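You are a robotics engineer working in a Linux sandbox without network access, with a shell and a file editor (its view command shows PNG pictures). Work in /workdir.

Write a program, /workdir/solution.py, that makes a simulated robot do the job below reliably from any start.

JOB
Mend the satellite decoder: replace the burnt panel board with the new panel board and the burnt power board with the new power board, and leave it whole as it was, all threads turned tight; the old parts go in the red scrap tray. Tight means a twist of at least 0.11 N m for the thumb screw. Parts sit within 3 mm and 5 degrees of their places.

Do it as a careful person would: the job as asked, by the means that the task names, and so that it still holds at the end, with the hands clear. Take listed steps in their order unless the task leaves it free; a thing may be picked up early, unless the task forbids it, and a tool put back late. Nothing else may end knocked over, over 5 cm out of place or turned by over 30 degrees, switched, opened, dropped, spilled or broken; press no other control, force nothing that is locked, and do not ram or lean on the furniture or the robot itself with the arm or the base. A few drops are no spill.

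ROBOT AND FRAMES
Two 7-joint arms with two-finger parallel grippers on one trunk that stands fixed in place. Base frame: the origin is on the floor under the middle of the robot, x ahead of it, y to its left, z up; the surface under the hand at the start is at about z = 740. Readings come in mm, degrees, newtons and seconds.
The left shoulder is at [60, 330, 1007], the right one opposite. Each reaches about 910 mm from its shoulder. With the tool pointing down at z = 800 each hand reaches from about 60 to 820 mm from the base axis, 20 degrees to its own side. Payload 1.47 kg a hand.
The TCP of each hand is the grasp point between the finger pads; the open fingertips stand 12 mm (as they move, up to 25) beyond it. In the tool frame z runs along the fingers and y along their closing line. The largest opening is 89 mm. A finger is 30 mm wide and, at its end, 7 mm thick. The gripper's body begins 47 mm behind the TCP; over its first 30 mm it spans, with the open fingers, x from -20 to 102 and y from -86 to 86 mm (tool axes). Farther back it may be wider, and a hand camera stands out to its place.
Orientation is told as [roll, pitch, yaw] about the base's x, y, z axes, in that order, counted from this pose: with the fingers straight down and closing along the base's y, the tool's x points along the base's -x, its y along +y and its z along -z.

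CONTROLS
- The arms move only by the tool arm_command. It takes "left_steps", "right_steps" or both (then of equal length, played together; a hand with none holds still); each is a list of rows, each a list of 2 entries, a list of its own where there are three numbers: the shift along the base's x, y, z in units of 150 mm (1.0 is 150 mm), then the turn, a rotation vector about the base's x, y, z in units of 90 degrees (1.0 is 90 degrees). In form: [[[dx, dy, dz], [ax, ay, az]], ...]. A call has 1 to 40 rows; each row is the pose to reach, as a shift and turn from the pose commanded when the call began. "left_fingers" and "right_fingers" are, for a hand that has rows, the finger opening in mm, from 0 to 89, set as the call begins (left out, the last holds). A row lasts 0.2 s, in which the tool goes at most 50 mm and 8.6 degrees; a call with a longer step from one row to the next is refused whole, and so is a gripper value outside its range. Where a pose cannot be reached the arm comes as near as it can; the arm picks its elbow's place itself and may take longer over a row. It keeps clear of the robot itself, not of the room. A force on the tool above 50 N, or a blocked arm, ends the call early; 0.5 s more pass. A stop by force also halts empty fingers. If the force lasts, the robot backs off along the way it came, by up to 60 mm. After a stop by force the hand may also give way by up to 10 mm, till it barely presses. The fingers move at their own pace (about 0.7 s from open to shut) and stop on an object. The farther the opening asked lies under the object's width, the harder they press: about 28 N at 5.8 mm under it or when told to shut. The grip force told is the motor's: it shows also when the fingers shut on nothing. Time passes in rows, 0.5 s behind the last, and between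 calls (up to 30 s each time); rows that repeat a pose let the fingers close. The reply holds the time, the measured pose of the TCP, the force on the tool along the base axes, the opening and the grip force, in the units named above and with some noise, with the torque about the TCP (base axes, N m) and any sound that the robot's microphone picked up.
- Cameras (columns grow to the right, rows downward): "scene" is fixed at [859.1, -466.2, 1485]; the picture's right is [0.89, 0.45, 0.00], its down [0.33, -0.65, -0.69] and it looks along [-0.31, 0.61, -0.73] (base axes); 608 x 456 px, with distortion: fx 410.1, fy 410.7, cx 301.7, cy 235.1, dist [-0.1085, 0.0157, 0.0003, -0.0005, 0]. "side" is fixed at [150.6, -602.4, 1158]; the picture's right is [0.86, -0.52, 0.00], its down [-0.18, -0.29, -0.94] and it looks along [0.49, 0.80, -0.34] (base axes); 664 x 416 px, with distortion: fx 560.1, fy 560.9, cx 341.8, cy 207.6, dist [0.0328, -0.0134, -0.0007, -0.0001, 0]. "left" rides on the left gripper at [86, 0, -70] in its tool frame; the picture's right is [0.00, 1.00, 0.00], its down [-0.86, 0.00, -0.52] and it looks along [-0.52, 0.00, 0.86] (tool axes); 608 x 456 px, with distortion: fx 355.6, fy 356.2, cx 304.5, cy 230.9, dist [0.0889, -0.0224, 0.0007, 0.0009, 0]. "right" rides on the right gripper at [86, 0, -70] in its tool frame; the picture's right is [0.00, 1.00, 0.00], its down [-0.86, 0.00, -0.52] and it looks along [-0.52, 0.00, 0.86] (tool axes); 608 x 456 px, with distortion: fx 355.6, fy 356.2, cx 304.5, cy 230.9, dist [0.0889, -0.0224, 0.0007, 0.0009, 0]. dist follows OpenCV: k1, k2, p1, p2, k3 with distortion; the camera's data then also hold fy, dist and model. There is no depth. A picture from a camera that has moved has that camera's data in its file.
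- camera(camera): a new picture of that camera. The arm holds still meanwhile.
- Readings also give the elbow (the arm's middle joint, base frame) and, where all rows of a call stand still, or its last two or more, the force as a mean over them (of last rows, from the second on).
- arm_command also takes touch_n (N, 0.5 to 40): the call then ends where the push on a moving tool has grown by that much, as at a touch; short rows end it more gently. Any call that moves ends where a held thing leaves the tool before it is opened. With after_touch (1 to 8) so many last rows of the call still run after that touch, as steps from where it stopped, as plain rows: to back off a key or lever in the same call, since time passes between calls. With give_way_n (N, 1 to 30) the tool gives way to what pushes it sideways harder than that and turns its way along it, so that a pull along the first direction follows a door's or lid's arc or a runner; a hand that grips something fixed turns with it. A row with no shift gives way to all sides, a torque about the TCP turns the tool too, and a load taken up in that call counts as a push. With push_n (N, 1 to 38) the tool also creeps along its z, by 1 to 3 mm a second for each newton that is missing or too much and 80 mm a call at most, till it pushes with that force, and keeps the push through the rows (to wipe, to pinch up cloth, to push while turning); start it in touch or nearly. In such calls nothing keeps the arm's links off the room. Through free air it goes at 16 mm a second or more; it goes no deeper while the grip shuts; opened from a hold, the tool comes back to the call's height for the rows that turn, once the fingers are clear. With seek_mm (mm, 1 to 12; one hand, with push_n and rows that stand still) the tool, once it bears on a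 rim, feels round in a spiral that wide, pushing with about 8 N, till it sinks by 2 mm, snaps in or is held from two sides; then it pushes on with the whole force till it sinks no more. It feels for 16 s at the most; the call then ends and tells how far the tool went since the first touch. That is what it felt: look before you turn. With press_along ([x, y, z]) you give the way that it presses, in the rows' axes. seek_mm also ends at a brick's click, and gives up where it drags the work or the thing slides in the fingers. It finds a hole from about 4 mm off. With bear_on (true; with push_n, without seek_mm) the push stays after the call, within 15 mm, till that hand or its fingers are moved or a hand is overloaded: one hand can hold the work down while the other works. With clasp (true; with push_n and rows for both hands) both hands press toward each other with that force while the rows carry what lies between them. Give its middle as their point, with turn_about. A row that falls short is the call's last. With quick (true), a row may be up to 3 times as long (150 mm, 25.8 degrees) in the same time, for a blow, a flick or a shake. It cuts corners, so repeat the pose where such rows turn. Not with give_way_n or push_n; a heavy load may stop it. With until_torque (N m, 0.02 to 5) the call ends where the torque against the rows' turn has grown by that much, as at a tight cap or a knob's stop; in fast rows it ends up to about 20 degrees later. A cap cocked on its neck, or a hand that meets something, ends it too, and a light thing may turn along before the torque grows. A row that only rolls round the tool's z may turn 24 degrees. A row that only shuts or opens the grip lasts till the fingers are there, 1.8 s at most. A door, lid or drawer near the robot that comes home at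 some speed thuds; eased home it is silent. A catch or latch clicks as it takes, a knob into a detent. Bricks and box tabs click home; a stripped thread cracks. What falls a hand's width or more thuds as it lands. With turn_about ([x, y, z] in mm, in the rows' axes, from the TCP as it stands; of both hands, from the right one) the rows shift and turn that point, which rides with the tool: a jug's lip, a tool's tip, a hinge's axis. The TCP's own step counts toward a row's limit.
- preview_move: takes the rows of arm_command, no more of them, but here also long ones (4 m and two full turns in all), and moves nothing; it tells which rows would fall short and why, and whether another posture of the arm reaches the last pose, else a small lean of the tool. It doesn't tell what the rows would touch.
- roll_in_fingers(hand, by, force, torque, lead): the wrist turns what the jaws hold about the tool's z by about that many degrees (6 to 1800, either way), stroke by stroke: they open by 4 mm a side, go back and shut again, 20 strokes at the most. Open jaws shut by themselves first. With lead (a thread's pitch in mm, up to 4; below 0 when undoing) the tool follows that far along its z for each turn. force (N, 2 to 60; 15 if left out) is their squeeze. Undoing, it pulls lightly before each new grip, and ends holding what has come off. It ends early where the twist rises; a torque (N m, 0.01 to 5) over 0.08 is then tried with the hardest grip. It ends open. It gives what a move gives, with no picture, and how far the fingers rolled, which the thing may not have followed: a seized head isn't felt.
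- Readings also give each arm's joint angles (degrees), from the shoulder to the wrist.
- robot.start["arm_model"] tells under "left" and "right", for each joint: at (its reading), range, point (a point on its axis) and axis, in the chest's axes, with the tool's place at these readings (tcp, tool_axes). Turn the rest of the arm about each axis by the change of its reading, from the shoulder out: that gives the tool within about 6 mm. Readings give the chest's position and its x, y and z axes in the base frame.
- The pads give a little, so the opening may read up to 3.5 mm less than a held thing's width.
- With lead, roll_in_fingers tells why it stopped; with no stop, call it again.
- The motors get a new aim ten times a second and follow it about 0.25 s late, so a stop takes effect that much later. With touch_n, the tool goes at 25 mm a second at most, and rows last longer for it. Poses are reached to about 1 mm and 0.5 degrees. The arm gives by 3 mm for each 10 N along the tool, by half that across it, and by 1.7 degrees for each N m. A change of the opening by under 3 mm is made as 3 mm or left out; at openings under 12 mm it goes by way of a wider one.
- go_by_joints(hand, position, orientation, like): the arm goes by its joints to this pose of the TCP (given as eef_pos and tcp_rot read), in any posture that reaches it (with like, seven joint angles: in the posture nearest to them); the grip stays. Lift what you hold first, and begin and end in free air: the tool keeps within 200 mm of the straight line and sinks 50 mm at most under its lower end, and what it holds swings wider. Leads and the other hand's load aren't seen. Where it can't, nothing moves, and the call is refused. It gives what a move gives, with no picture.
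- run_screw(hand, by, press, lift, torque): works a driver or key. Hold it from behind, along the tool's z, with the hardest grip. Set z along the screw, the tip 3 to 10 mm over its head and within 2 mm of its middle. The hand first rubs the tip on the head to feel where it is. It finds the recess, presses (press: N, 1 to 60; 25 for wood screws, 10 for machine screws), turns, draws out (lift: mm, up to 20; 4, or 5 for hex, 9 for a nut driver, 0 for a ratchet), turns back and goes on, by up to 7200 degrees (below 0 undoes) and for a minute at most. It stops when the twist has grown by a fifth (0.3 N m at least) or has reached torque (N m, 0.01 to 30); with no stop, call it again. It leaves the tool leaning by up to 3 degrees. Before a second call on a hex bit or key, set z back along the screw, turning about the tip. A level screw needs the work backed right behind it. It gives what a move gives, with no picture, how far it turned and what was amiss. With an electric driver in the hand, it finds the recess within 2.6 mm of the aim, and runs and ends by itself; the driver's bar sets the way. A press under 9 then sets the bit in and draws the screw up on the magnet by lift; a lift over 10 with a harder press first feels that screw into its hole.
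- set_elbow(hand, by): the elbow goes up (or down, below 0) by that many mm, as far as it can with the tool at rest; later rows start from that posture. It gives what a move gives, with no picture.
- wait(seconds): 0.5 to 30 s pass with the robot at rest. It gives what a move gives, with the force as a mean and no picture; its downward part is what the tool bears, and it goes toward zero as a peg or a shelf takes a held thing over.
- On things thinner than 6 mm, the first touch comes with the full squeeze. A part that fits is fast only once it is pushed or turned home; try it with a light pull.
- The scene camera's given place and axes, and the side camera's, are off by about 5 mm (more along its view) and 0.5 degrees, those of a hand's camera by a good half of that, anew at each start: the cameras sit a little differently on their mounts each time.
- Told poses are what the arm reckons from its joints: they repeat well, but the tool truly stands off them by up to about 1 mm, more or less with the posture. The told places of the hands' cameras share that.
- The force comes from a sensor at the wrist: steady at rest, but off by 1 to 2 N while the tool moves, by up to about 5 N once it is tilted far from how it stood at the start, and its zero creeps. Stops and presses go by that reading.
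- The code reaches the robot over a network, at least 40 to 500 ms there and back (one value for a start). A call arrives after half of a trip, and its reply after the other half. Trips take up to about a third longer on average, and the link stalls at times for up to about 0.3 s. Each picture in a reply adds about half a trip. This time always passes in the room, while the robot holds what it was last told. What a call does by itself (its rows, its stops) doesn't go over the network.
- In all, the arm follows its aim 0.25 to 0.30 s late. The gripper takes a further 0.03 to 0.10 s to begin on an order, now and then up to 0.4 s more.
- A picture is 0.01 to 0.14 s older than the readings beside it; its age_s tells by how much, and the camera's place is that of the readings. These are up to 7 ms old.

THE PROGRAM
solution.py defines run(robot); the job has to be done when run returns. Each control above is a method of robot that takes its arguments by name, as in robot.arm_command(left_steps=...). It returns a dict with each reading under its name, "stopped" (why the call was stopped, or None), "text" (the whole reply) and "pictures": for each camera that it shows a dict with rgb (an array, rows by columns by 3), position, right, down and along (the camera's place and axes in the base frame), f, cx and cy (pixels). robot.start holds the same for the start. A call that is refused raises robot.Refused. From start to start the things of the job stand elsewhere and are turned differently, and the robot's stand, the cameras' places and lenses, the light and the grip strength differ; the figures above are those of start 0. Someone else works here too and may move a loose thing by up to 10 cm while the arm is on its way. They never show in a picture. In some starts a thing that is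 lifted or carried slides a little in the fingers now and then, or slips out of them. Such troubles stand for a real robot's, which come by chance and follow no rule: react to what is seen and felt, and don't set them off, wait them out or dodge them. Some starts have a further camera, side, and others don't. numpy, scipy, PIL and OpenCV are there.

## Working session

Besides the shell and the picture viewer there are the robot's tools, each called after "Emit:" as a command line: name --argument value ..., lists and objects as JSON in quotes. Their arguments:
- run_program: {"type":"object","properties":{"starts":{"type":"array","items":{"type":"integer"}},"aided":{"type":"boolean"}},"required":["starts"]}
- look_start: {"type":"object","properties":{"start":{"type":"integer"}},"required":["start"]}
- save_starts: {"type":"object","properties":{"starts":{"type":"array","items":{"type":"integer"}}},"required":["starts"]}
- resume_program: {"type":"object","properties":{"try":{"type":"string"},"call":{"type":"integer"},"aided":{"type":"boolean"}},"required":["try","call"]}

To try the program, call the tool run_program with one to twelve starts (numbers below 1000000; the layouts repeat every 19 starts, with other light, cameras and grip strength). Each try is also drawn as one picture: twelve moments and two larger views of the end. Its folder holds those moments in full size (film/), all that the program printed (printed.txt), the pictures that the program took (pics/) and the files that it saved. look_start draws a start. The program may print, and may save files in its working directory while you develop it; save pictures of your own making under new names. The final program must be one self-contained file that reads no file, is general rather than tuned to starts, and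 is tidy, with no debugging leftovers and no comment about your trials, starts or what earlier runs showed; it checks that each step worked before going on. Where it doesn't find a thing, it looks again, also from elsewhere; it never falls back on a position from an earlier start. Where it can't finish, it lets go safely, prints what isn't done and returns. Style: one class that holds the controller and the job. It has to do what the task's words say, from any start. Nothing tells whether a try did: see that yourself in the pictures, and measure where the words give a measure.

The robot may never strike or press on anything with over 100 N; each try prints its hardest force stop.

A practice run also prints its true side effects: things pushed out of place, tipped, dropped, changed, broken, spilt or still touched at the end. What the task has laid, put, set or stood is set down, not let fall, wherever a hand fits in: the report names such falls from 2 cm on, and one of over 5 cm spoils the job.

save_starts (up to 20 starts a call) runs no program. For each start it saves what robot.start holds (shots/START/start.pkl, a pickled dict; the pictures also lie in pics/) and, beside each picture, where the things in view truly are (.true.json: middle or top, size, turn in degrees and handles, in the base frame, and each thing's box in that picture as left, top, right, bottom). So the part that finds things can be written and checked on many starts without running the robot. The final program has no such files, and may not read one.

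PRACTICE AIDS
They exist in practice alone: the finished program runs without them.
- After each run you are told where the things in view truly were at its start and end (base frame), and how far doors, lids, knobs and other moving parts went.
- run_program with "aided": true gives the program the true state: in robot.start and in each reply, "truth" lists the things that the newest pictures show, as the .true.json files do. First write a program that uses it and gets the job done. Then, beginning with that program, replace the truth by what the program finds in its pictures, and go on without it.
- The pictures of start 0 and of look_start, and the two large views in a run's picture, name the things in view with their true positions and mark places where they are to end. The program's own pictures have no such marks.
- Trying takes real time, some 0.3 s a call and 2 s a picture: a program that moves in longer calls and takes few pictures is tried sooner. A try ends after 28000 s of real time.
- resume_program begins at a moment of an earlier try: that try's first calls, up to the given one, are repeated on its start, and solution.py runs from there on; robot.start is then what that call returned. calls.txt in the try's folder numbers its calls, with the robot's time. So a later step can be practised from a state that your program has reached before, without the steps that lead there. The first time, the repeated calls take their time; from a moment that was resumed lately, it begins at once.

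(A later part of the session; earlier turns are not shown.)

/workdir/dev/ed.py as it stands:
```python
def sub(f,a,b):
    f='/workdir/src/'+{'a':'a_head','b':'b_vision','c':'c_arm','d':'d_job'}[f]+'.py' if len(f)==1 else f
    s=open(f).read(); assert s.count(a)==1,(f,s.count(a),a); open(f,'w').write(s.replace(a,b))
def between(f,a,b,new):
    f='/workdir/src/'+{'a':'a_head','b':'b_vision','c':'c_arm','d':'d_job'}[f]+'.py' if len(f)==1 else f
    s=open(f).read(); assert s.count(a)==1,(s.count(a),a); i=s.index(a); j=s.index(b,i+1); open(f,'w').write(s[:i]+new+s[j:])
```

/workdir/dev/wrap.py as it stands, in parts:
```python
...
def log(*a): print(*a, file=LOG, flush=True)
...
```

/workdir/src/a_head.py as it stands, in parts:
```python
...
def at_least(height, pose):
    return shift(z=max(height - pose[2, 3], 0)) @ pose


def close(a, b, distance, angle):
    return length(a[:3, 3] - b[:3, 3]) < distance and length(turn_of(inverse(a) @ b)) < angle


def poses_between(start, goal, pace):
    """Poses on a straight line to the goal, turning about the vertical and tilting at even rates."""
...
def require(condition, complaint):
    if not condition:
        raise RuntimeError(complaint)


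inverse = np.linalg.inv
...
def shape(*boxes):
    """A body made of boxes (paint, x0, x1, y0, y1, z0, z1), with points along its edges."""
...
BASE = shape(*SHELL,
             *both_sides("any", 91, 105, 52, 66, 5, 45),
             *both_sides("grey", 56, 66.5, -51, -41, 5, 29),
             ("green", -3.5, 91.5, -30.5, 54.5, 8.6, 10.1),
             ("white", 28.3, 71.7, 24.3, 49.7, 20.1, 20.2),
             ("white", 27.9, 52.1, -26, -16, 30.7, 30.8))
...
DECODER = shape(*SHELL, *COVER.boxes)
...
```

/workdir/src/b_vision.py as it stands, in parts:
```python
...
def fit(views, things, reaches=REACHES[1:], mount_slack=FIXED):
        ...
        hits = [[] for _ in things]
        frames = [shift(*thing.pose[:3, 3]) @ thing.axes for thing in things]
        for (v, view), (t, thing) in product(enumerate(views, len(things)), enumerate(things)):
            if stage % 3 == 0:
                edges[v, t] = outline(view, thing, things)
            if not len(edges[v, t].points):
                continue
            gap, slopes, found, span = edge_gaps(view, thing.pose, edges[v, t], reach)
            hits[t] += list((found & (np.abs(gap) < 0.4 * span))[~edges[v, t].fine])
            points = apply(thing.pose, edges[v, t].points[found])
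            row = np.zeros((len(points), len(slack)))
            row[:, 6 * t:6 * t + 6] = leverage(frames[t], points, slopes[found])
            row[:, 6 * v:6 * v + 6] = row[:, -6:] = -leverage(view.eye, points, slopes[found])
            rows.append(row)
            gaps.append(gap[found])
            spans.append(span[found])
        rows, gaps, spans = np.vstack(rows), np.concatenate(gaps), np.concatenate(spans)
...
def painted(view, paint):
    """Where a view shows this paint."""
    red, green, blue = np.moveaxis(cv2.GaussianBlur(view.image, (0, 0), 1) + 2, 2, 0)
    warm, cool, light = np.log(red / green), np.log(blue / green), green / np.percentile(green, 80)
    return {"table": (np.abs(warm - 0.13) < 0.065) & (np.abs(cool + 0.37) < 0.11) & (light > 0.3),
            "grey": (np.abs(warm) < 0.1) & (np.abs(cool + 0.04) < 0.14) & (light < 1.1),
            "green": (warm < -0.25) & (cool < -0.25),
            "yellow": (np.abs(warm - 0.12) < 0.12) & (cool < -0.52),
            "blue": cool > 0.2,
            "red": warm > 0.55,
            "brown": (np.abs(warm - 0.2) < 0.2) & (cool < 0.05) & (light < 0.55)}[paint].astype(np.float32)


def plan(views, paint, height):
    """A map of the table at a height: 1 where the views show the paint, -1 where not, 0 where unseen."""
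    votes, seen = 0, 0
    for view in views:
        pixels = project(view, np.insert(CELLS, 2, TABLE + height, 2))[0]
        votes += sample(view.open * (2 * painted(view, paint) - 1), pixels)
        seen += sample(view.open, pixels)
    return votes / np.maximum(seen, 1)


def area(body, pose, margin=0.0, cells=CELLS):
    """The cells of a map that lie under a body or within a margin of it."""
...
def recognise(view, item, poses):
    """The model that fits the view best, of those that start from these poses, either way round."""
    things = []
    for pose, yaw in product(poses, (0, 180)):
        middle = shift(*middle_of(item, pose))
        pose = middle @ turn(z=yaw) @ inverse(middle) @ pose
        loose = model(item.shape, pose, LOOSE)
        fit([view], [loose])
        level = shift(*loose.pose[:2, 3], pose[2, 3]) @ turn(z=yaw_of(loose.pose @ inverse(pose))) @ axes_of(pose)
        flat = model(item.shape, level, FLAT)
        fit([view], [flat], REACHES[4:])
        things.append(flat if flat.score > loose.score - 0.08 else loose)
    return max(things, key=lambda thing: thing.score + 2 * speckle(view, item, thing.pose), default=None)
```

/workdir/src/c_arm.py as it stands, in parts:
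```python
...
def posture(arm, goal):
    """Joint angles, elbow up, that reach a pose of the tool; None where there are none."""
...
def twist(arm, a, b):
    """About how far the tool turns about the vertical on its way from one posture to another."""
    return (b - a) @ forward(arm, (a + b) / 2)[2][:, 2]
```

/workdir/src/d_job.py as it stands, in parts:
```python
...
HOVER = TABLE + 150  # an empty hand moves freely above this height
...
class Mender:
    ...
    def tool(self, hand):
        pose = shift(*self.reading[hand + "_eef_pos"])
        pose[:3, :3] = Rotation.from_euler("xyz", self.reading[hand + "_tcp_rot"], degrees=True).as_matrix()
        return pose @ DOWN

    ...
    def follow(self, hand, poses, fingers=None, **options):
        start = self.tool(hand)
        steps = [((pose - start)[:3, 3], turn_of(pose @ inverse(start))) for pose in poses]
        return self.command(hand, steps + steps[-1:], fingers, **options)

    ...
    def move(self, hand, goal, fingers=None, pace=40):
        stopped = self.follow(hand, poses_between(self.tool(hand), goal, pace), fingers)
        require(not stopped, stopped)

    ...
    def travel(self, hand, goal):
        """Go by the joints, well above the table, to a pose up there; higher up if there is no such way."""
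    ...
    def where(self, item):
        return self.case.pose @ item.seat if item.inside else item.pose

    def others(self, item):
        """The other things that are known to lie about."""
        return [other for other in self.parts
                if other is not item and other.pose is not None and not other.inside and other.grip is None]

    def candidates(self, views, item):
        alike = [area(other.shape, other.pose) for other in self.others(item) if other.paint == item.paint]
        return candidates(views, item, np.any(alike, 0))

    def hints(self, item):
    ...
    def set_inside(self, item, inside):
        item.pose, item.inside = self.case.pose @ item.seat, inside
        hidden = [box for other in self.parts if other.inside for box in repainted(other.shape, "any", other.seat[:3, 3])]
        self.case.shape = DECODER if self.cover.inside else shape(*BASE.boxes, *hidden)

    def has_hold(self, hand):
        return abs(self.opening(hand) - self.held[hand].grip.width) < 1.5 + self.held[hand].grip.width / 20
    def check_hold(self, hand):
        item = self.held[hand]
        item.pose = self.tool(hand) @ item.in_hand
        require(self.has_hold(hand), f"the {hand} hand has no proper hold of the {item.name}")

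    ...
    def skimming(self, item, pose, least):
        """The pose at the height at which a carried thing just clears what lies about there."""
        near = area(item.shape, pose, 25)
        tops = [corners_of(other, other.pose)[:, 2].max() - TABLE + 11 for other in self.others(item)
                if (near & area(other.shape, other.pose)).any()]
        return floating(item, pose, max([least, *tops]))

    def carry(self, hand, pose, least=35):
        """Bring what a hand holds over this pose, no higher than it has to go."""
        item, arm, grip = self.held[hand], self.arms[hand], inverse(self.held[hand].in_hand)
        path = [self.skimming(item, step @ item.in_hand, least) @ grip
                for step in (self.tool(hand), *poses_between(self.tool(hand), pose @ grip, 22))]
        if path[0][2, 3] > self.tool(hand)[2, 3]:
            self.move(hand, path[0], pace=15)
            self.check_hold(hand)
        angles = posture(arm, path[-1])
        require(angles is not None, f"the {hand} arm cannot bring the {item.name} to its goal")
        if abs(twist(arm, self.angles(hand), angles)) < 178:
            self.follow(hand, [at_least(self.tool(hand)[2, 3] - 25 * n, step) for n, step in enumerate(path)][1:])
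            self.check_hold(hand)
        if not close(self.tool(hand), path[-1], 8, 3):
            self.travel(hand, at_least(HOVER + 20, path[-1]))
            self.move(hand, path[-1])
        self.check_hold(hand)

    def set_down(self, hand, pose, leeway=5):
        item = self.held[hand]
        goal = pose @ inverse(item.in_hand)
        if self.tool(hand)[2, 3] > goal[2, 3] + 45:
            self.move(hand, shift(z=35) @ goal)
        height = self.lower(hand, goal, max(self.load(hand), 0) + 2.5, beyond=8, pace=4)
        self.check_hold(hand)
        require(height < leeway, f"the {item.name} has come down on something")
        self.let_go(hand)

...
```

```bash
cd /workdir && W=170 dev/lg 023_start16 260 270 "T (new|burnt|link)"; W=170 dev/lg 023_start14 283 290 "T (new|burnt|link)"; cat dev/show.py dev/zoom.py dev/t9.py; for r in 019_start4 019_start7 019_start8 023_start9 023_start10 023_start11 023_start13; do grep -B3 "===== tighten thumb screw 1" runs/$r/log.txt | head -3 | cut -c1-120; done
```

```text
 fit measure 0.92 [451.8 -25.4 787.8] yaw -91.1 tilt [ 0.2 -0.6] moved [ 0.5 0.8 -0.4] [ 0. -0.7 -0.1]
 fit measure 0.92 [450. -25.5 740. ] yaw -90.7 tilt [-0. 0.] moved [0.2 0.2 0. ] [-0. 0. 0.]
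 rel [-0.1 1.8 47.8] yaw -0.4 tilt [ 0.2 -0.6]
262 t547 seat>move r 452.4 -26.6 857.1 | 0 0 -90 F 0.2 0.9 -2.6 Tz 0.0 w 40.0 27 q 19 -48 
 T vented cover [(454, -26, 818, -90, 0)]
 T thumb screw [(512, 72, 834, -52, 0), (511, -124, 833, -50, 0)]
 fit measure 0.92 [452.8 -26.4 784. ] yaw -90.6 tilt [-0.1 -0.2] moved [-0.1 -0.3 0.3] [ 0. 0. -0.]
 fit measure 0.92 [450.1 -25.5 740. ] yaw -90.7 tilt [ 0. -0.] moved [0. 0.1 0. ] [ 0. -0. 0.]
 rel [ 0.8 2.7 44. ] yaw 0.1 tilt [-0.1 -0.2]
265 t553 seat>lower r 449.4 -25.9 813.2 | 0 0 -90 F 0.9 0.8 -1.3 Tz 0.05 w 40.0 28 q 18 -46 TOUCH
 T decoder base [(451, -25, 763, -90, 0)]
 T vented cover [(451, -25, 774, -90, 0)]
 T thumb screw [(510, 73, 794, -52, 0), (508, -123, 794, -50, 0)]
266 t554 let_go>set_fingers r 450.3 -25.1 813.2 | 0 0 -90 F 0.3 0.9 0.3 Tz 0.0 w 63.7 0 q 18 -46 
 T vented cover [(452, -25, 773, -90, 1)]
267 t555 rise>move r 450.4 -25.4 889.9 | 0 0 -90 F 0.7 1.1 0.0 Tz 0.0 w 63.7 0 q 20 -49 
 fit measure 1.00 [450.3 -20.8 740.7] yaw -91.0 tilt [ 0.5 -1.8] moved [-5. 0.3 0.6] [ 0.5 -1.5 -0.5]
 fit measure 0.75 [450.1 -25.5 740. ] yaw -90.7 tilt [-0. -0.] moved [-0. -0. 0.] [-0. -0. -0.]
 rel [-4.8 0.2 0.7] yaw -0.3 tilt [ 0.5 -1.8]
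!!!!! 269 RuntimeError('the cover does not sit right')
===== draw the hands clear 269
270 t557 clear_hands>set_fingers l 539.8 129.5 953.2 | 0 -33 -120 F -0.5 0.3 0.0 Tz 0.05 w 88.8 0 q 0 59 
 T thumb screw [(513, 76, 834, -52, 0), (511, -120, 833, -49, 0)]
 fit measure 0.92 [454.3 -21.1 784. ] yaw -90.8 tilt [-0. -0.1] moved [-0. -0.3 0.3] [-0. -0. 0.]
 fit measure 0.84 [451.8 -21.4 740. ] yaw -90.6 tilt [-0. 0.] moved [0. 0.1 0. ] [ 0. -0. 0.]
 rel [-0.3 2.5 44. ] yaw -0.2 tilt [-0. -0.1]
285 t577 seat>lower r 451.5 -21.5 818.0 | 1 0 -90 F -0.1 0.3 -1.7 Tz 0.0 w 40.1 28 q 20 -44 TOUCH
 T vented cover [(454, -22, 774, -90, 1)]
 T thumb screw [(510, 77, 794, -52, 0), (510, -119, 794, -48, 0)]
286 t578 let_go>set_fingers r 451.7 -21.4 818.1 | 1 0 -90 F -0.1 0.4 0.1 Tz 0.0 w 63.6 0 q 20 -44 
 T vented cover [(454, -22, 773, -90, 1)]
287 t579 rise>move r 451.8 -21.6 890.2 | 1 0 -90 F -0.1 0.1 0.0 Tz 0.0 w 63.6 0 q 21 -48 
 fit measure 0.94 [454.1 -18.4 738.4] yaw -90.2 tilt [ 1.3 -2.2] moved [-3.4 1.5 -1.5] [ 1.1 -2.2 0.1]
 fit measure 0.51 [451.3 -21.5 740.3] yaw -90.5 tilt [-0. 0.] moved [ 0.2 -0.5 0.2] [-0. 0. 0.1]
 rel [-3.2 2.8 -1.9] yaw 0.3 tilt [ 1.4 -2.2]
!!!!! 289 RuntimeError('the decoder is not where it was')
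===== draw the hands clear 289
290 t581 clear_hands>set_fingers l 541.1 134.1 953.8 | 0 -33 -120 F 0.5 0.9 -0.1 Tz 0.04 w 88.7 0 q -2 58 
from vt import *
import zlib
def getf(run,n):
    kind,V,T=pickle.loads(zlib.decompress(open(f'/workdir/runs/{run}/f_{int(n):03d}.pkl','rb').read()))
    for v in V: v.image=v.image.astype(np.float32); v.open=v.open.astype(np.float32)
    return kind,V,T
if __name__=='__main__':
    ims=[];L=[]
    for a in sys.argv[1:]:
        if 'start' in a: run=a; continue
        kind,V,T=getf(run,a)
        for v in V: ims.append(draw(v,T)); L.append(f'{run} {a} {kind} '+' '.join(f'{t.score:.2f}' for t in T))
    sheet(ims,3 if len(ims)!=4 and len(ims)>2 else 2,'a',L)
from show import *
def zoom(v,T,t=0,size=(600,450),marks=True):
    px=project(v,apply(T[t].pose,T[t].shape.corners.reshape(-1,3)))[0]; px=np.clip(px,0,(607,455)); c=(px.min(0)+px.max(0))/2; e=px.max(0)-px.min(0)+30
    k=int(np.clip(min(size[0]/e[0],size[1]/e[1]),1,8))
    im=draw(v,T if marks else [],k); im=cv2.copyMakeBorder(im,size[1],size[1],size[0],size[0],cv2.BORDER_CONSTANT)
    x,y=(c*k+np.array(size)/2).astype(int); return im[y:y+size[1],x:x+size[0]]
if __name__=='__main__':
    ims=[];L=[]
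    for a in sys.argv[1:]:
        if 'start' in a: run=a; continue
        n,*vs=a.split(':'); kind,V,T=getf(run,n)
        for i,v in enumerate(V):
            if vs and str(i) not in vs[0]: continue
            ims.append(zoom(v,T,marks=not(vs and 'n' in vs[0]))); L.append(f'{run} {a} {kind} '+' '.join(f'{t.score:.2f}' for t in T))
    sheet(ims,3 if len(ims)!=4 and len(ims)>2 else 2,'a',L)
from zoom import *
from copy import copy
def renew(s):
    b=s.boxes
    for S in (PANEL,POWER,PLUG,COVER,DECODER,TRAY):
        if len(b)==len(S.boxes) and np.allclose(b[0][1:],S.boxes[0][1:],atol=1) and b[0][0]==S.boxes[0][0]: return S
    if len(b)>=len(BASE.boxes) and b[0]==BASE.boxes[0]: return shape(*BASE.boxes,*b[13:])
    return shape(*b)
def fresh(run,n):
    k,V,T=getf(run,n)
    for v in V: v.eye=getattr(v,'before',v.eye)
    for t in T: t.pose=getattr(t,'before',t.pose); t.shape=renew(t.shape)
    return k,V,T
if __name__=='__main__':
  for run,ns in (('017_start0',(152,155,166,169,179)),('017_start3',(150,153,164,167)),('017_start5',(153,156)),('017_start18',(152,155))):
    for n in ns:
        k,V,T=fresh(run,n); t0=time.time()
        if k=='measure': V[1].slack=(2,2,2,.3,.3,.3)
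        fit(V,T,(3,2.5,2,1.5,1,1)); d=inverse(T[0].before)@T[0].pose
        print(run,n,k,f'{T[0].score:.2f} {T[1].score:.2f}',d[:3,3],turn_of(d),desc(inverse(T[1].pose)@T[0].pose)+' '+desc(T[1].pose) if k=='measure' else desc(T[0].pose),f'{time.time()-t0:.2f}s')
  for s in (0,3,5,18):
    for g in (1,):
        k,V,T=fresh(f'017_start{s}',41)
        for v in V: v.image=(150*(v.image/150)**g).astype(np.float32)
        m=fit(V,T,(20, 14, 9, 6, 4, 2.5, 1.5, 1, 1),MOUNTED); G=[]
        for v in V:
            e=outline(v,T[0],T); a,_,f,_=edge_gaps(v,T[0].pose,e,1); sg=np.sign(e.contrast[:,0]-e.contrast[:,2]); G+=list((a*sg)[f&~e.fine])
        print(s,g,f'{T[0].score:.2f} med {np.median(G):.2f} mad {np.median(np.abs(G-np.median(G))):.3f}',m[:3,3],turn_of(m))
   fit measure 1.00 [449.6 -19.5 739.1] yaw -89.7 tilt [1.  0.2] moved [-1.2  0.5 -0.9] [ 0.8  0.6 -0.1]
   fit measure 1.00 [448.6 -19.8 739.9] yaw -89.9 tilt [0. 0.] moved [-0.2  0.1 -0.1] [ 0. -0.  0.]
   rel [-0.2  1.  -0.9] yaw 0.2 tilt [1.  0.2]
   fit measure 1.00 [453.3 -20.6 739.2] yaw -90.3 tilt [ 1. -0.] moved [-0.5  0.5 -0.6] [ 0.5  0.1 -0. ]
   fit measure 1.00 [451.4 -20.7 740. ] yaw -90.3 tilt [ 0. -0.] moved [-0.2 -0.1 -0. ] [ 0.  -0.  -0.1]
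   rel [-0.1  1.9 -0.8] yaw -0.1 tilt [1. 0.]
   fit measure 0.99 [451.  -20.2 739.3] yaw -89.8 tilt [ 0.9 -0. ] moved [ 0.2  0.5 -1.2] [ 0.7 -0.  -0.1]
   fit measure 0.97 [448.9 -19.9 740.1] yaw -89.8 tilt [-0. -0.] moved [ 0.1 -0.3  0.1] [-0.  -0.  -0.1]
   rel [ 0.3  2.1 -0.8] yaw -0.0 tilt [ 0.9 -0. ]
   fit measure 1.00 [448.8 -20.2 739.2] yaw -89.3 tilt [0.9 0. ] moved [-0.5  0.7 -1.1] [0.9 0.2 0.2]
   fit measure 1.00 [447.1 -20.3 740. ] yaw -89.8 tilt [-0. -0.] moved [-0.1 -0.4  0. ] [ 0.  -0.  -0.1]
   rel [-0.1  1.7 -0.9] yaw 0.5 tilt [0.9 0. ]
   fit measure 1.00 [451.7 -17.1 739. ] yaw -89.3 tilt [1.  0.1] moved [-0.6  0.3 -1.2] [0.9 0.3 0.2]
   fit measure 1.00 [450.6 -17.6 740. ] yaw -89.4 tilt [ 0. -0.] moved [-0.1  0.  -0.1] [ 0.  -0.  -0.2]
   rel [-0.5  1.1 -0.9] yaw 0.1 tilt [0.9 0.2]
   fit measure 1.00 [450.1 -24.  739. ] yaw -90.0 tilt [1. 0.] moved [ 0.   0.9 -1.2] [ 1.   0.2 -0. ]
   fit measure 0.97 [448.6 -23.4 740. ] yaw -90.1 tilt [ 0. -0.] moved [-0.2 -0.3  0. ] [ 0. -0.  0.]
   rel [ 0.6  1.5 -1.1] yaw 0.1 tilt [1. 0.]
   fit measure 1.00 [452.9 -19.4 739.1] yaw -89.8 tilt [1.  0.2] moved [-0.5  0.8 -1.3] [1.1 0.2 0. ]
   fit measure 0.97 [450.9 -19.4 740.1] yaw -89.8 tilt [0. 0.] moved [-0.1 -0.3  0. ] [ 0.  0. -0.]
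   rel [ 0.   2.1 -1. ] yaw -0.0 tilt [1.  0.2]
```

```bash
cd /workdir && cat > dev/rel.py <<'E'
import sys,re,glob,numpy as np
for f in sorted(sum([glob.glob(f'/workdir/runs/{r}*/log.txt') for r in sys.argv[1:]],[])):
    first={};last={}
    for l in open(f):
        m=re.match(r'\s+T (.*?) (\[.*)',l)
        if m: v=eval(m[2]); first.setdefault(m[1],v); last[m[1]]=v
    def rel(d,k):
        b=d['decoder base'][0]; a=np.radians(b[3]); R=np.array([[np.cos(a),np.sin(a),0],[-np.sin(a),np.cos(a),0],[0,0,1]])
        return [ (*np.round(R@(np.array(v[:3])-b[:3]),1).tolist(), round((v[3]-b[3]+180)%360-180), v[4]) for v in d[k]]
    print(f.split('/')[3],rel(first,'vented cover'),rel(last,'vented cover'),rel(first,'thumb screw'),rel(last,'thumb screw'))
E
python dev/rel.py 019 023; ls runs/023_start13 | grep -v pkl; cat runs/023_start13/*.json | head -c 1500
```

```text
019_start2 [(1.0, 0.3, 11.0, 0, 0)] [(0.0, 1.0, 10.0, 0, 1)] [(-97.6, 57.7, 26.0, 0, 0), (98.2, 57.1, 26.0, 0, 0)] [(231.0, 93.0, -12.0, 175, 180), (536.0, 503.0, -15.0, 70, 90)]
019_start4 [(0.6, 1.3, 11.0, 0, 0)] [(0.6, 1.3, 11.0, 0, 0)] [(-98.2, 57.6, 26.0, 0, 0), (97.8, 57.9, 26.0, 0, 0)] [(-98.2, 57.6, 26.0, 8, 0), (97.8, 57.9, 26.0, 11, 0)]
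019_start7 [(-0.1, 1.0, 11.0, 0, 0)] [(0.9, 1.1, 11.0, 0, 0)] [(-98.2, 57.3, 26.0, 0, 0), (98.2, 58.0, 26.0, 0, 0)] [(-97.2, 57.4, 26.0, 4, 0), (98.3, 57.0, 26.0, 12, 0)]
019_start8 [(-0.6, 0.8, 11.0, 0, 0)] [(0.8, 0.6, 11.0, 0, 0)] [(-99.0, 57.4, 26.0, 0, 0), (97.0, 58.2, 26.0, 0, 0)] [(-98.5, 56.6, 26.0, 9, 0), (97.6, 57.4, 26.0, 11, 0)]
023_start10 [(0.0, 0.0, 11.0, 0, 0)] [(0.0, 0.0, 11.0, 0, 0)] [(-97.6, 57.0, 26.0, 0, 0), (98.1, 56.5, 26.0, 0, 0)] [(-98.3, 57.6, 26.0, 3, 0), (98.1, 56.5, 26.0, 0, 0)]
023_start11 [(0.0, 0.0, 11.0, 0, 0)] [(0.9, 1.8, 11.0, 0, 0)] [(-97.5, 57.5, 26.0, 0, 0), (97.5, 57.0, 26.0, 0, 0)] [(-97.5, 57.5, 26.0, 9, 0), (97.9, 57.8, 26.0, 4, 0)]
023_start12 [(0.2, 1.0, 11.0, 0, 0)] [(-1.0, 2.0, 11.0, 0, 1)] [(-98.1, 58.1, 26.0, 0, 0), (98.2, 57.3, 26.0, 0, 0)] [(-98.0, 58.0, 31.0, 36, 0), (97.0, 58.0, 31.0, -46, 0)]
023_start13 [(0.7, 0.7, 11.0, 0, 0)] [(1.4, 1.4, 11.0, 0, 0)] [(-98.3, 57.3, 26.0, 0, 0), (98.3, 58.7, 26.0, 0, 0)] [(-97.6, 58.0, 26.0, 6, 0), (98.3, 57.3, 26.0, 9, 0)]
023_start14 [(0.2, 1.0, 11.0, 0, 0)] [(1.0, 2.0, 10.0, 0, 1)] [(-98.0, 57.4, 26.0, 0, 0), (97.9, 58.0, 26.0, 0, 0)] [(-98.0, 58.0, 31.0, 38, 0), (98.0, 58.0, 31.0, 42, 0)]
023_start15 [(-0.9, 1.1, 11.0, 0, 0)] [(219.6, -140.7, -14.0, -5, 0)] [(-98.3, 58.8, 26.0, 0, 0), (98.4, 57.6, 26.0, 0, 0)] [(126.9, -75.3, 1.0, 32, 0), (321.2, -92.3, 1.0, 35, 0)]
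023_start16 [(0.3, 1.0, 11.0, 0, 0)] [(0.0, 1.0, 10.0, 0, 1)] [(-97.5, 57.2, 26.0, 0, 0), (98.5, 58.5, 26.0, 0, 0)] [(-98.0, 59.0, 31.0, 38, 0), (98.0, 57.0, 31.0, 40, 0)]
023_start9 [(0.0, 0.0, 11.0, 0, 0)] [(0.2, 1.0, 11.0, 0, 0)] [(-97.1, 57.2, 26.0, 0, 0), (98.7, 56.8, 26.0, 0, 0)] [(-97.8, 58.4, 26.0, 6, 0), (97.7, 57.1, 26.0, 8, 0)]
calls.txt
film
film.png
log.txt
pics
printed.txt
solution.pycat: 'runs/023_start13/*.json': No such file or directory
```

```bash
cd /workdir && W=150 dev/lg 023_start12 86 126 "T (new|burnt|link)|stroke|swing|set_fingers" | cut -c1-150
```

```text
86 t225 pick>move r 451.6 -18.2 845.2 | 0 0 -90 F 0.0 0.2 -0.3 Tz 0.0 w 64.4 0 q 3 -51 
87 t227 pick>feel r 451.5 -17.3 814.1 | 0 0 -90 F -0.3 -0.2 -0.2 Tz 0.0 w 64.4 0 q 3 -50 
 T vented cover [(454, -19, 773, -90, 1)]
89 t230 take_cover_off>move r 451.1 -17.3 821.2 | 0 0 -90 F -0.1 0.1 -3.1 Tz 0.0 w 40.0 28 q 3 -50 
 T vented cover [(453, -19, 781, -90, 1)]
 T thumb screw [(509, 79, 797, -52, 1), (510, -117, 797, -49, 1)]
90 t232 take_out>move r 451.8 -16.6 833.7 | 0 0 -90 F 0.1 0.1 0.1 Tz 0.0 w 0.0 23 q 4 -50 stopped in row 6 (right hand): the held thing left the tool;
 T vented cover [(453, -18, 774, -90, 1)]
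 T thumb screw [(509, 79, 794, -56, 0), (510, -117, 794, -58, 0)]
!!!!! 90 RuntimeError('stopped in row 6 (right hand): the held thing left the tool; the commanded pose is now the measured one')
===== draw the hands clear 90
93 t236 rise>move r 451.5 -16.4 889.9 | 0 0 -90 F 0.1 -0.6 -0.4 Tz -0.01 w 64.1 0 q 4 -51 
===== take the cover off 94
 recognise decoder 3 0.97 0.19 [452. -17.5 740. ] yaw -89.9 tilt [0. 0.]
 fit confirm 0.94 [451.7 -16.7 740.3] yaw -89.9 tilt [-0. 0.3] moved [-0.8 -0.3 0.3] [-0. 0.3 -0. ]
100 t246 pick>move r 452.2 -16.4 845.3 | 0 0 -90 F -0.1 -0.1 -0.3 Tz -0.02 w 64.1 0 q 0 -52 
101 t249 pick>feel r 452.2 -17.2 813.9 | 0 0 -90 F 0.1 -0.4 -0.3 Tz -0.01 w 64.1 0 q 0 -52 
 T vented cover [(454, -18, 773, -90, 1)]
103 t252 take_cover_off>move r 451.7 -17.1 820.1 | 0 0 -90 F -0.5 -0.7 -5.5 Tz 0.09 w 40.0 28 q 0 -52 
 T decoder base [(452, -19, 764, -90, 1)]
 T vented cover [(454, -18, 780, -90, 1)]
 T thumb screw [(509, 80, 795, -55, 1), (510, -116, 795, -58, 1)]
104 t254 take_cover_off>lower r 452.5 -16.8 813.8 | 0 0 -90 F -1.3 -1.0 -0.3 Tz 0.08 w 40.0 27 q 0 -52 TOUCH
 T decoder base [(453, -19, 763, -90, 0)]
 T vented cover [(455, -18, 773, -90, 1)]
 T thumb screw [(510, 80, 794, -55, 0), (511, -116, 794, -58, 0)]
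!!!!! 104 RuntimeError('a screw still holds the cover')
===== draw the hands clear 104
 T vented cover [(455, -18, 774, -90, 1)]
107 t258 rise>move r 452.1 -16.7 889.8 | 0 0 -90 F 0.1 -0.3 -0.5 Tz -0.02 w 63.5 0 q 1 -52 
===== take the cover off 108
 recognise decoder 3 0.95 0.19 [453.8 -17.1 740. ] yaw -89.9 tilt [0. 0.]
 fit confirm 0.95 [453.2 -18. 740.1] yaw -89.3 tilt [0. 0.] moved [ 0.9 -0.6 0.1] [0. 0. 0.6]
114 t276 reach_screw>move r 510.6 81.3 838.7 | 0 0 62 F 0.1 0.0 -0.1 Tz -0.01 w 28.4 0 q -2 159 
115 t278 reach_screw>feel r 511.3 80.8 815.8 | 0 0 62 F -0.1 -0.3 0.2 Tz -0.01 w 28.4 0 q -2 159 
 T thumb screw [(510, 80, 794, -54, 0), (511, -116, 794, -58, 0)]
 T thumb screw [(511, 80, 794, -54, 0), (511, -116, 794, -58, 0)]
122 t303 rise>move r 511.4 80.5 889.8 | 0 0 22 F -0.1 -0.1 -0.2 Tz -0.02 w 28.1 0 q 60 -136 
 fit confirm 0.60 [452.4 -18.2 740.3] yaw -89.9 tilt [-0. -0.2] moved [ 0.2 -0.8 0.2] [-0. -0.2 -0.6]
!!!!! 124 RuntimeError('the decoder is not where it was')
===== draw the hands clear 124
```

```bash
cd /workdir && W=150 dev/lg 023_start14 228 282 "T (new|burnt|link|thumb)|stroke|swing|set_fingers" | cut -c1-150
```

```text
 fit measure 0.96 [470.7 34.2 755.6] yaw -90.0 tilt [0.5 0.2] moved [-0.1 0.5 -0.6] [ 0.7 -0.2 0.4]
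 fit measure 0.97 [451.8 -20.6 739.8] yaw -90.3 tilt [-0.1 0.4] moved [-0.2 0. -0.2] [-0. 0.1 0.1]
 rel [-55. 18.6 15.5] yaw 0.3 tilt [ 0.6 -0.2]
===== put the cover back 228
 recognise decoder 3 0.06 0.51 [159. 240. 740.] yaw -76.4 tilt [ 0. -0.]
234 t490 travel>move r 187.9 221.0 1054.6 | 0 0 150 F 0.0 0.4 0.1 Tz -0.01 w 88.7 0 q 2 107 right hand out of reach, approached as far as the arm can:
 recognise decoder 1 0.08 0.02 [149.1 440.8 740. ] yaw -79.4 tilt [0. 0.]
 recognise decoder 2 0.11 0.02 [161.4 408. 740. ] yaw -90.0 tilt [-0. 0.]
 recognise decoder 3 0.20 0.30 [777.7 39.8 734.2] yaw -98.4 tilt [-4.5 1.2]
!!!!! 249 RuntimeError('the right arm cannot reach its goal')
===== draw the hands clear 249
===== put the cover back 252
 recognise decoder 2 0.96 0.39 [451.1 -21. 740. ] yaw -90.7 tilt [-0. -0.]
 recognise cover 3 1.00 0.25 [ 345.7 -330.2 730. ] yaw -90.2 tilt [0. 0.]
 fit confirm 1.00 [ 346.2 -330.1 729.9] yaw -90.2 tilt [-0.1 0.2] moved [-0.1 0.5 -0.1] [-0.1 0.2 -0. ]
259 t531 pick>move r 346.2 -331.0 834.3 | 0 0 -90 F 0.0 0.2 0.3 Tz 0.0 w 64.0 0 q -1 -90 
260 t533 pick>feel r 346.3 -330.7 803.7 | 0 0 -90 F 0.0 0.3 0.2 Tz 0.0 w 64.0 0 q 0 -90 
 T vented cover [(349, -330, 765, -90, 0)]
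262 t536 carry>move r 346.2 -330.6 839.0 | 0 0 -90 F -0.2 0.5 -0.2 Tz 0.0 w 0.0 22 q 0 -90 stopped in row 4 (right hand): the held thing left the tool
 T vented cover [(345, -331, 764, -90, 0)]
!!!!! 262 RuntimeError('stopped in row 4 (right hand): the held thing left the tool; the commanded pose is now the measured one')
===== draw the hands clear 262
265 t540 rise>move r 346.3 -330.5 889.9 | 0 0 -90 F 0.0 0.3 0.0 Tz 0.0 w 63.3 0 q -1 -90 
===== put the cover back 266
 recognise decoder 2 0.97 0.38 [451.2 -20.9 740. ] yaw -90.7 tilt [-0. 0.]
 recognise cover 3 1.00 0.24 [ 342.8 -330.3 730. ] yaw -90.6 tilt [0. 0.]
 fit confirm 1.00 [ 343.1 -330.4 730.1] yaw -90.6 tilt [-0.1 0.1] moved [0.1 0.3 0.1] [-0.1 0.1 -0. ]
274 t555 pick>move r 342.0 -331.6 835.3 | 0 0 -91 F 0.1 0.4 0.1 Tz 0.0 w 64.0 0 q 0 -90 
275 t557 pick>feel r 343.5 -330.4 802.4 | 0 0 -91 F 0.0 0.4 0.1 Tz 0.0 w 64.0 0 q 0 -90 
 T vented cover [(345, -331, 765, -90, 0)]
277 t561 carry>move r 343.0 -330.4 838.7 | 0 0 -91 F 0.0 0.4 -2.5 Tz 0.0 w 40.1 28 q 0 -90 
 T vented cover [(345, -331, 801, -90, 0)]
278 t565 seat>carry r 452.5 -20.6 860.8 | 0 0 -91 F 0.1 0.3 -2.4 Tz -0.01 w 40.1 27 q 21 -47 
 T vented cover [(454, -21, 817, -91, 0)]
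 T vented cover [(454, -21, 817, -91, 1)]
 fit measure 0.92 [452.3 -20.9 782.3] yaw -90.8 tilt [-0.7 -0.1] moved [ 0.5 0.3 -5.4] [-0.5 -0.2 -0.2]
 fit measure 0.84 [451.7 -21.3 740. ] yaw -90.6 tilt [-0. 0.] moved [ 0.4 0.5 -0. ] [-0. 0. 0.1]
 rel [-0.4 0.6 42.3] yaw -0.2 tilt [-0.7 -0.1]
282 t571 seat>move r 453.6 -20.8 862.1 | 0 0 -91 F -0.2 0.4 -2.4 Tz -0.01 w 40.1 28 q 20 -46 
 T vented cover [(456, -21, 818, -91, 0)]
```

```bash
cd /workdir/dev && ls ../runs/023_start14/f_2[23]*; python show.py 023_start12 124 143 023_start14 231 || python show.py 023_start12 124 143 023_start14 232; cat vt.py
```

```text
../runs/023_start14/f_220.pkl
../runs/023_start14/f_223.pkl
../runs/023_start14/f_228.pkl
../runs/023_start14/f_231.pkl
../runs/023_start14/f_235.pkl
../runs/023_start14/f_237.pkl
import sys,pickle,glob,time
exec(open('/workdir/src/a_head.py').read()+open('/workdir/src/b_vision.py').read()+open('/workdir/src/c_arm.py').read())
from u import load,sheet
np.set_printoptions(precision=2,suppress=True,linewidth=170)
MOUNT=np.eye(4); MOUNT[:3,3]=86.3,0,-70; a=np.radians(31.1); MOUNT[:3,:3]=np.c_[[0,1,0],[-np.cos(a),0,-np.sin(a)],[-np.sin(a),0,np.cos(a)]]
MR=shift(-0.77,1.02,2.73)@turn(-0.16,0.03,-0.07)
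def gains_of(rgbs):
    px=np.concatenate([cv2.blur(r,(5,5))[::6,::6].reshape(-1,3) for r in rgbs]).astype(float)+1
    ok=(px[:,0]>1.15*px[:,2])&(px[:,0]<1.6*px[:,1])&(px[:,0]>.95*px[:,1])&(px.max(1)<250); px=px[ok]; px=px[px[:,1]>=np.median(px[:,1])]
    g=np.array(PAINTS['table'][0])/np.median(px/px[:,1:2],0); return g/g[1]
def mk(p,opening,corr=np.eye(4),gains=None,slack=FIXED):
    v=view_of(p,gains_of([p['rgb']]) if gains is None else gains,corr,opening); v.slack=slack; v.tool=v.eye@inverse(corr)@inverse(CAMERA); return v
def thing(s,pose,slack=(20,20,2,.3,.3,10)): return model(s,pose,slack,pose)
def draw(v,things,k=1,reach=1):
    im=(255*(np.clip(v.image[:,:,::-1],0,255)/255)**.75*(.6+.4*v.open[...,None])).astype(np.uint8); im=cv2.resize(im,None,fx=k,fy=k,interpolation=cv2.INTER_CUBIC)
    for t in things:
        e=outline(v,t,things)
        if not len(e.points): continue
        g,_,f,_=edge_gaps(v,t.pose,e,reach); px=project(v,apply(t.pose,e.points))[0]
        for q,gg,ff in zip(px,g,f): cv2.circle(im,tuple(np.round((q+.5)*k-.5).astype(int).tolist()),1,(0,0,255) if not ff else (0,255,0) if abs(gg)<.5 else (0,255,255) if abs(gg)<1.2 else (255,0,255),-1)
    return im
def desc(P): return f"{P[:3,3]} yaw {yaw_of(P):.2f} tilt {turn_of(turn(z=-yaw_of(P))@P)[:2]}"
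def edge_report(views,t,things):
    R={}
    for i,v in enumerate(views):
        e=outline(v,t,things)
        if not len(e.points): continue
        g,s,f,_=edge_gaps(v,t.pose,e,1.5); s=s@t.pose[:3,:3]
        for p,w,gg,ss,ff,fine in zip(e.points,e.ways,g,s,f,e.fine):
            if not ff or fine: continue
            ax=np.abs(w).argmax(); key=tuple('*' if j==ax else round(float(p[j]),1) for j in range(3))
            R.setdefault(key,{}).setdefault(i,[]).append((gg,ss))
    for key,d in R.items():
        out=[];A=[];b=[]
        for i,l in d.items():
            if len(l)<4: continue
            ss=np.mean([x[1] for x in l],0); ss[key.index('*')]=0; gg=np.median([x[0] for x in l]); j=1 if key[0]=='*' else 0; n=length(ss)*np.sign(ss[j])
            out.append(f'{i}:{gg/n:+.2f}'); A.append(ss/n); b.append(gg/n)
        if out: A=np.array(A); print(key,np.linalg.solve(A.T@A+np.diag([.02,.02,.15]),A.T@np.array(b)),' '.join(out))
```

View /workdir/v/a.png

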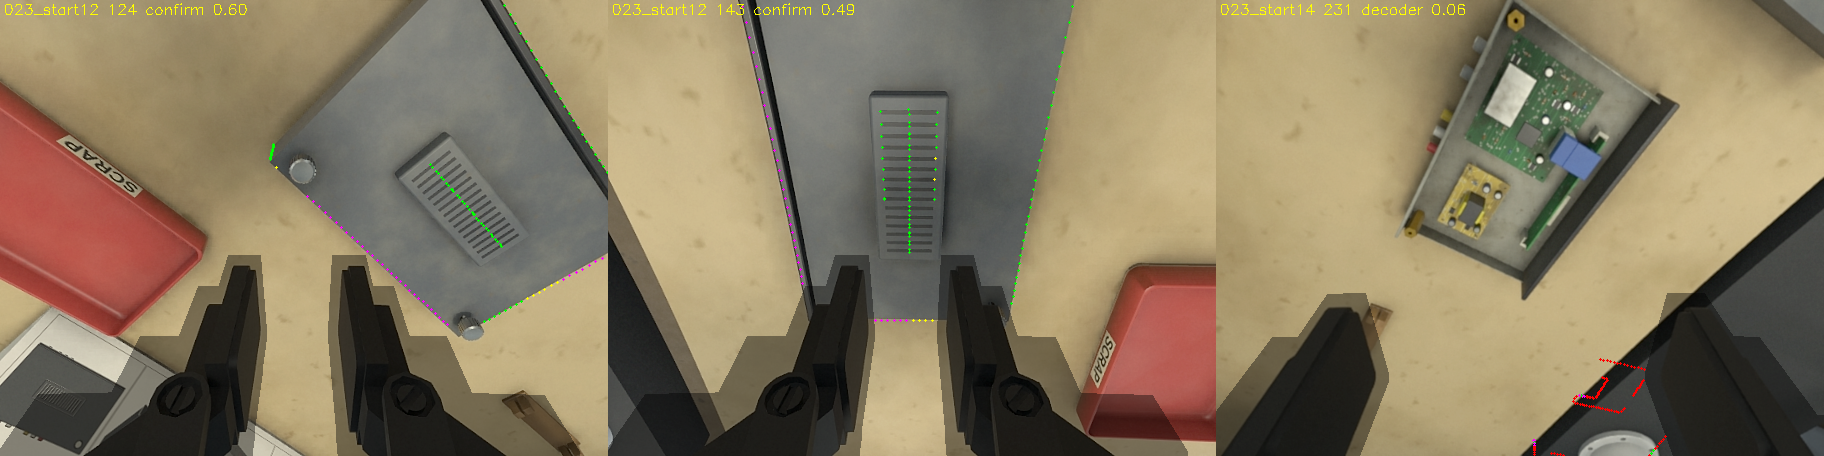

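```bash
cd /workdir && cp -r src src_023 && cat > /tmp/e1.py <<'E'
import sys; sys.path.insert(0,'/workdir/dev')
from ed import *
sub('b','hits[t] += list((found & (np.abs(gap) < 0.4 * span))[~edges[v, t].fine])',
        'hits[t] += list((found * np.where(np.abs(gap) < 0.4 * span, 1, 0.5))[~edges[v, t].fine])')
sub('b','flat.score > loose.score - 0.08','flat.score > loose.score - 0.05')
sub('b','thing.score + 2 * speckle','thing.score + 1.5 * speckle')
between('b','    return {"table": (np.abs','def plan','''    masks = {"table": (np.abs(warm - 0.13) < 0.065) & (np.abs(cool + 0.37) < 0.11) & (light > 0.3),
             "grey": (np.abs(warm) < 0.1) & (np.abs(cool + 0.04) < 0.14) & (light < 1.1),
             "green": (warm < -0.25) & (cool < -0.25),
             "yellow": (np.abs(warm - 0.12) < 0.12) & (cool < -0.52),
             "blue": cool > 0.2,
             "red": warm > 0.55,
             "brown": (np.abs(warm - 0.2) < 0.2) & (cool < 0.05) & (light < 0.55)}
    masks["mixed"] = ~masks["table"] & ~masks["red"]
    return masks[paint].astype(np.float32)


''')
sub('d','''        alike = [area(other.shape, other.pose) for other in self.others(item) if other.paint == item.paint]
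''','''        alike = [area(other.shape, other.pose) for other in self.others(item)
                 if other.shape.paint[0] == item.shape.paint[0]]
''')
sub('d','''        self.case.shape = DECODER if self.cover.inside else shape(*BASE.boxes, *hidden)
''','''        self.case.shape = DECODER if self.cover.inside else shape(*BASE.boxes, *hidden)
        self.case.paint = "grey" if self.cover.inside else "mixed"
''')
between('d','    def carry(self','    def set_down','''    def carry(self, hand, pose, least=35):
        """Bring what a hand holds over this pose, no higher than it has to go."""
        item, arm, start = self.held[hand], self.arms[hand], self.tool(hand)
        path = [self.skimming(item, step @ item.in_hand, least) @ inverse(item.in_hand)
                for step in (start, *poses_between(start, pose @ inverse(item.in_hand), 22))]
        path[0] = at_least(start[2, 3], path[0])
        path = [at_least(max(other[2, 3] - 25 * abs(n - m) for m, other in enumerate(path)), step)
                for n, step in enumerate(path)]
        angles = posture(arm, path[-1])
        require(angles is not None, f"the {hand} arm cannot bring the {item.name} to its goal")
        if path[0][2, 3] > start[2, 3] + 1:
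            self.move(hand, path[0], pace=15)
        if abs(twist(arm, self.angles(hand), angles)) < 155:
            self.follow(hand, path[1:])
            self.check_hold(hand)
        if not close(self.tool(hand), path[-1], 8, 3):
            self.travel(hand, at_least(HOVER + 20, path[-1]))
            self.move(hand, path[-1])
        self.check_hold(hand)

''')
E
python /tmp/e1.py; cd dev; cat t7.py; cat x2.py; grep -h "roll_in\|tighten r" ../runs/023_start13/log.txt | cut -c1-400; ../dev/lg 023_start13 278 300 "T " | cut -c1-230
```

```text
from t2 import *
print(np.abs(MOUNT-CAMERA).max())
none=np.zeros(CELLS.shape[:2],bool); ims=[]
for s in range(19):
    V,T=data(s); S=[V[k] for k in ('s0','s1','s2','s3')]; out=f'{s:2d}'; t0=time.time()
    for n,k,item in (('dec','dec',vented('d',DECODER)),('pa','np',panel_board('p','green')),('pw','nw',power_board('w','yellow')),('tr','s2',part('t',TRAY))):
        c=candidates(S,item,none); d=c[0][:2,3]-T[n].pose[:2,3]; out+=f' | {len(c)} {length(d):3.0f} {(yaw_of(c[0])-yaw_of(T[n].pose)+90)%180-90:3.0f}'
        if k in V:
            c=candidates([V[k]],item,none); b=recognise(V[k],item,c[:4]); d=b.pose@inverse(T[n].pose)
            m=shift(*middle_of(item,b.pose))
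            out+=f' > {length((b.pose-T[n].pose)[:3,3]):3.0f} {length(turn_of(d)):3.0f} {b.score:.2f} {speckle(V[k],item,b.pose):.2f} {speckle(V[k],item,m@turn(z=180)@inverse(m)@b.pose):.2f}'
        else: out+=' '*25
    print(out,f'{time.time()-t0:.1f}s')
    ims.append(((plan(S,'table',0)+1)*127).astype(np.uint8))
sheet(ims,4,'a')

def true_now(m, name):
    t = m.reading['truth']; t = t['things'] if isinstance(t, dict) else t
    return [tuple(int(v) for v in (*x['centre'], x.get('yaw'), x.get('tilt'))) for x in t if x['name'] == name]
def experiment(m, hand='right'):
    m.reach_screw(hand, SCREWS[1], -1); m.set_fingers(hand, 0); out = []
    for i in range(12):
        m.command(hand, [((0, 0, 0), (0, 0, -(0 if i == 0 else 1.5 if i < 6 else 4)))] * 4)
        s = min(true_now(m, 'thumb screw'), key=lambda s: s[1], default=[0] * 5)
        out.append(f"{s[3]}:{m.reading[hand + '_wrist_torque'][2]:.2f}")
    log('TORQUE', m.reading[hand + '_grasp_force'], *out); m.set_fingers(hand, 28)
_steps = Dev.steps
Dev.steps = lambda s: _steps(s)[:-2] + [('x', experiment, s)] + _steps(s)[-2:]
285 t579 action>tighten r 509.7 79.2 814.4 | 0 0 159 F -0.4 -0.5 0.8 Tz 0.0 w 24.8 0 q -23 52  fingers rolled: 90.0 strokes: 2
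301 t625 action>tighten r 510.1 79.6 815.0 | 0 0 -40 F -0.4 -0.5 0.5 Tz -0.01 w 24.4 0 q -8 -102 the twist at the wrist rose to the torque asked for fingers rolled: 10.0 strokes: 2
320 t709 action>tighten r 511.8 -116.6 814.4 | 0 0 90 F -0.4 -0.6 0.4 Tz 0.01 w 24.4 0 q -48 96 the twist at the wrist rose to the torque asked for fingers rolled: 1.0 strokes: 2
278 t542 tighten>stroke r 509.0 78.7 814.3 | 0 0 62 F -0.7 -1.1 0.6 Tz -0.01 w 15.9 26 q -55 134 
279 t547 tighten>stroke r 509.5 79.0 815.2 | 0 0 22 F -0.7 -0.8 0.5 Tz 0.01 w 28.4 0 q 2 -159 
280 t554 tighten>stroke r 509.2 79.3 813.8 | 0 0 62 F 0.2 0.6 0.5 Tz -0.01 w 15.2 26 q -54 134 
281 t558 tighten>stroke r 509.7 78.6 815.3 | 0 0 22 F -0.1 -0.6 0.6 Tz 0.02 w 28.1 0 q 2 -159 
282 t564 tighten>stroke r 509.4 79.3 814.0 | 0 0 62 F -0.9 -0.4 0.5 Tz -0.02 w 15.9 26 q -55 134 
283 t568 tighten>stroke r 509.0 78.7 815.0 | 0 0 22 F -0.7 -0.4 0.3 Tz 0.0 w 28.4 0 q 2 -159 
284 t572 tighten>stroke r 509.1 79.9 814.7 | 0 0 -110 F -0.7 -0.4 0.9 Tz 0.01 w 15.9 26 q -21 -37 stopped in row 12 (right hand): the torque grew by the amount asked; the
285 t579 action>tighten r 509.7 79.2 814.4 | 0 0 159 F -0.4 -0.5 0.8 Tz 0.0 w 24.8 0 q -23 52 fingers rolled: 90.0 strokes: 2
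!!!!! 285 RuntimeError('the screw has not come tight')
===== draw the hands clear 285
286 t580 clear_hands>set_fingers l 472.0 392.0 1106.9 | 0 18 45 F 0.2 0.7 -0.4 Tz 0.02 w 88.4 0 q -1 -148 
287 t581 clear_hands>set_fingers r 509.8 79.2 814.5 | 0 0 159 F -0.4 -0.6 0.9 Tz -0.01 w 38.8 0 q -23 52 
288 t582 clear_hands>move r 509.8 79.4 874.8 | 0 0 159 F -0.5 -0.6 0.5 Tz 0.0 w 38.8 0 q -24 54 
289 t583 rise>move r 509.2 79.2 890.3 | 0 0 159 F -0.7 -0.5 0.5 Tz -0.01 w 38.8 0 q -24 54 
290 t588 travel>swing r 471.7 -391.7 1107.3 | 0 18 -45 F -0.2 -0.1 0.7 Tz -0.01 w 38.8 0 q -10 -149 
===== tighten thumb screw 1 290
291 t591 travel>swing r 430.7 12.5 1014.7 | 0 0 -60 F -0.6 -0.7 0.8 Tz 0.0 w 38.8 0 q 5 -77 
292 t593 look>set_fingers r 430.1 12.2 1014.7 | 0 0 -60 F -0.2 -0.7 0.5 Tz -0.01 w 88.4 0 q 5 -77 
 recognise decoder 3 0.92 0.19 [452.3 -19.6 740. ] yaw -89.9 tilt [-0. 0.]
294 t596 travel>swing r 511.1 78.3 944.8 | 0 0 22 F -0.6 -0.9 0.8 Tz 0.0 w 88.4 0 q 3 -159 
 fit confirm 1.00 [451.3 -19.2 739.8] yaw -89.7 tilt [ 0.1 -0.1] moved [-0.4 -0.9 -0.2] [ 0.1 -0.1 0.2]
296 t598 reach_screw>move r 509.2 79.4 838.7 | 0 0 22 F -0.3 -0.5 0.7 Tz -0.01 w 28.1 0 q 4 -158 
297 t600 reach_screw>feel r 509.9 79.2 814.7 | 0 0 22 F -0.4 -0.7 0.8 Tz 0.0 w 28.1 0 q 4 -158 
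298 t606 tighten>stroke r 510.7 80.1 814.3 | 0 0 62 F 1.6 1.1 0.8 Tz 0.02 w 15.6 26 q -54 135 
299 t611 tighten>stroke r 510.3 79.5 814.9 | 0 0 22 F -0.4 -0.6 0.8 Tz 0.0 w 27.6 0 q 3 -158 
300 t613 tighten>stroke r 510.3 79.3 815.0 | 0 0 -12 F -1.1 -0.3 0.8 Tz -0.01 w 15.6 26 q -4 -128 stopped in row 7 (right hand): the torque grew by the amount asked; the 
```

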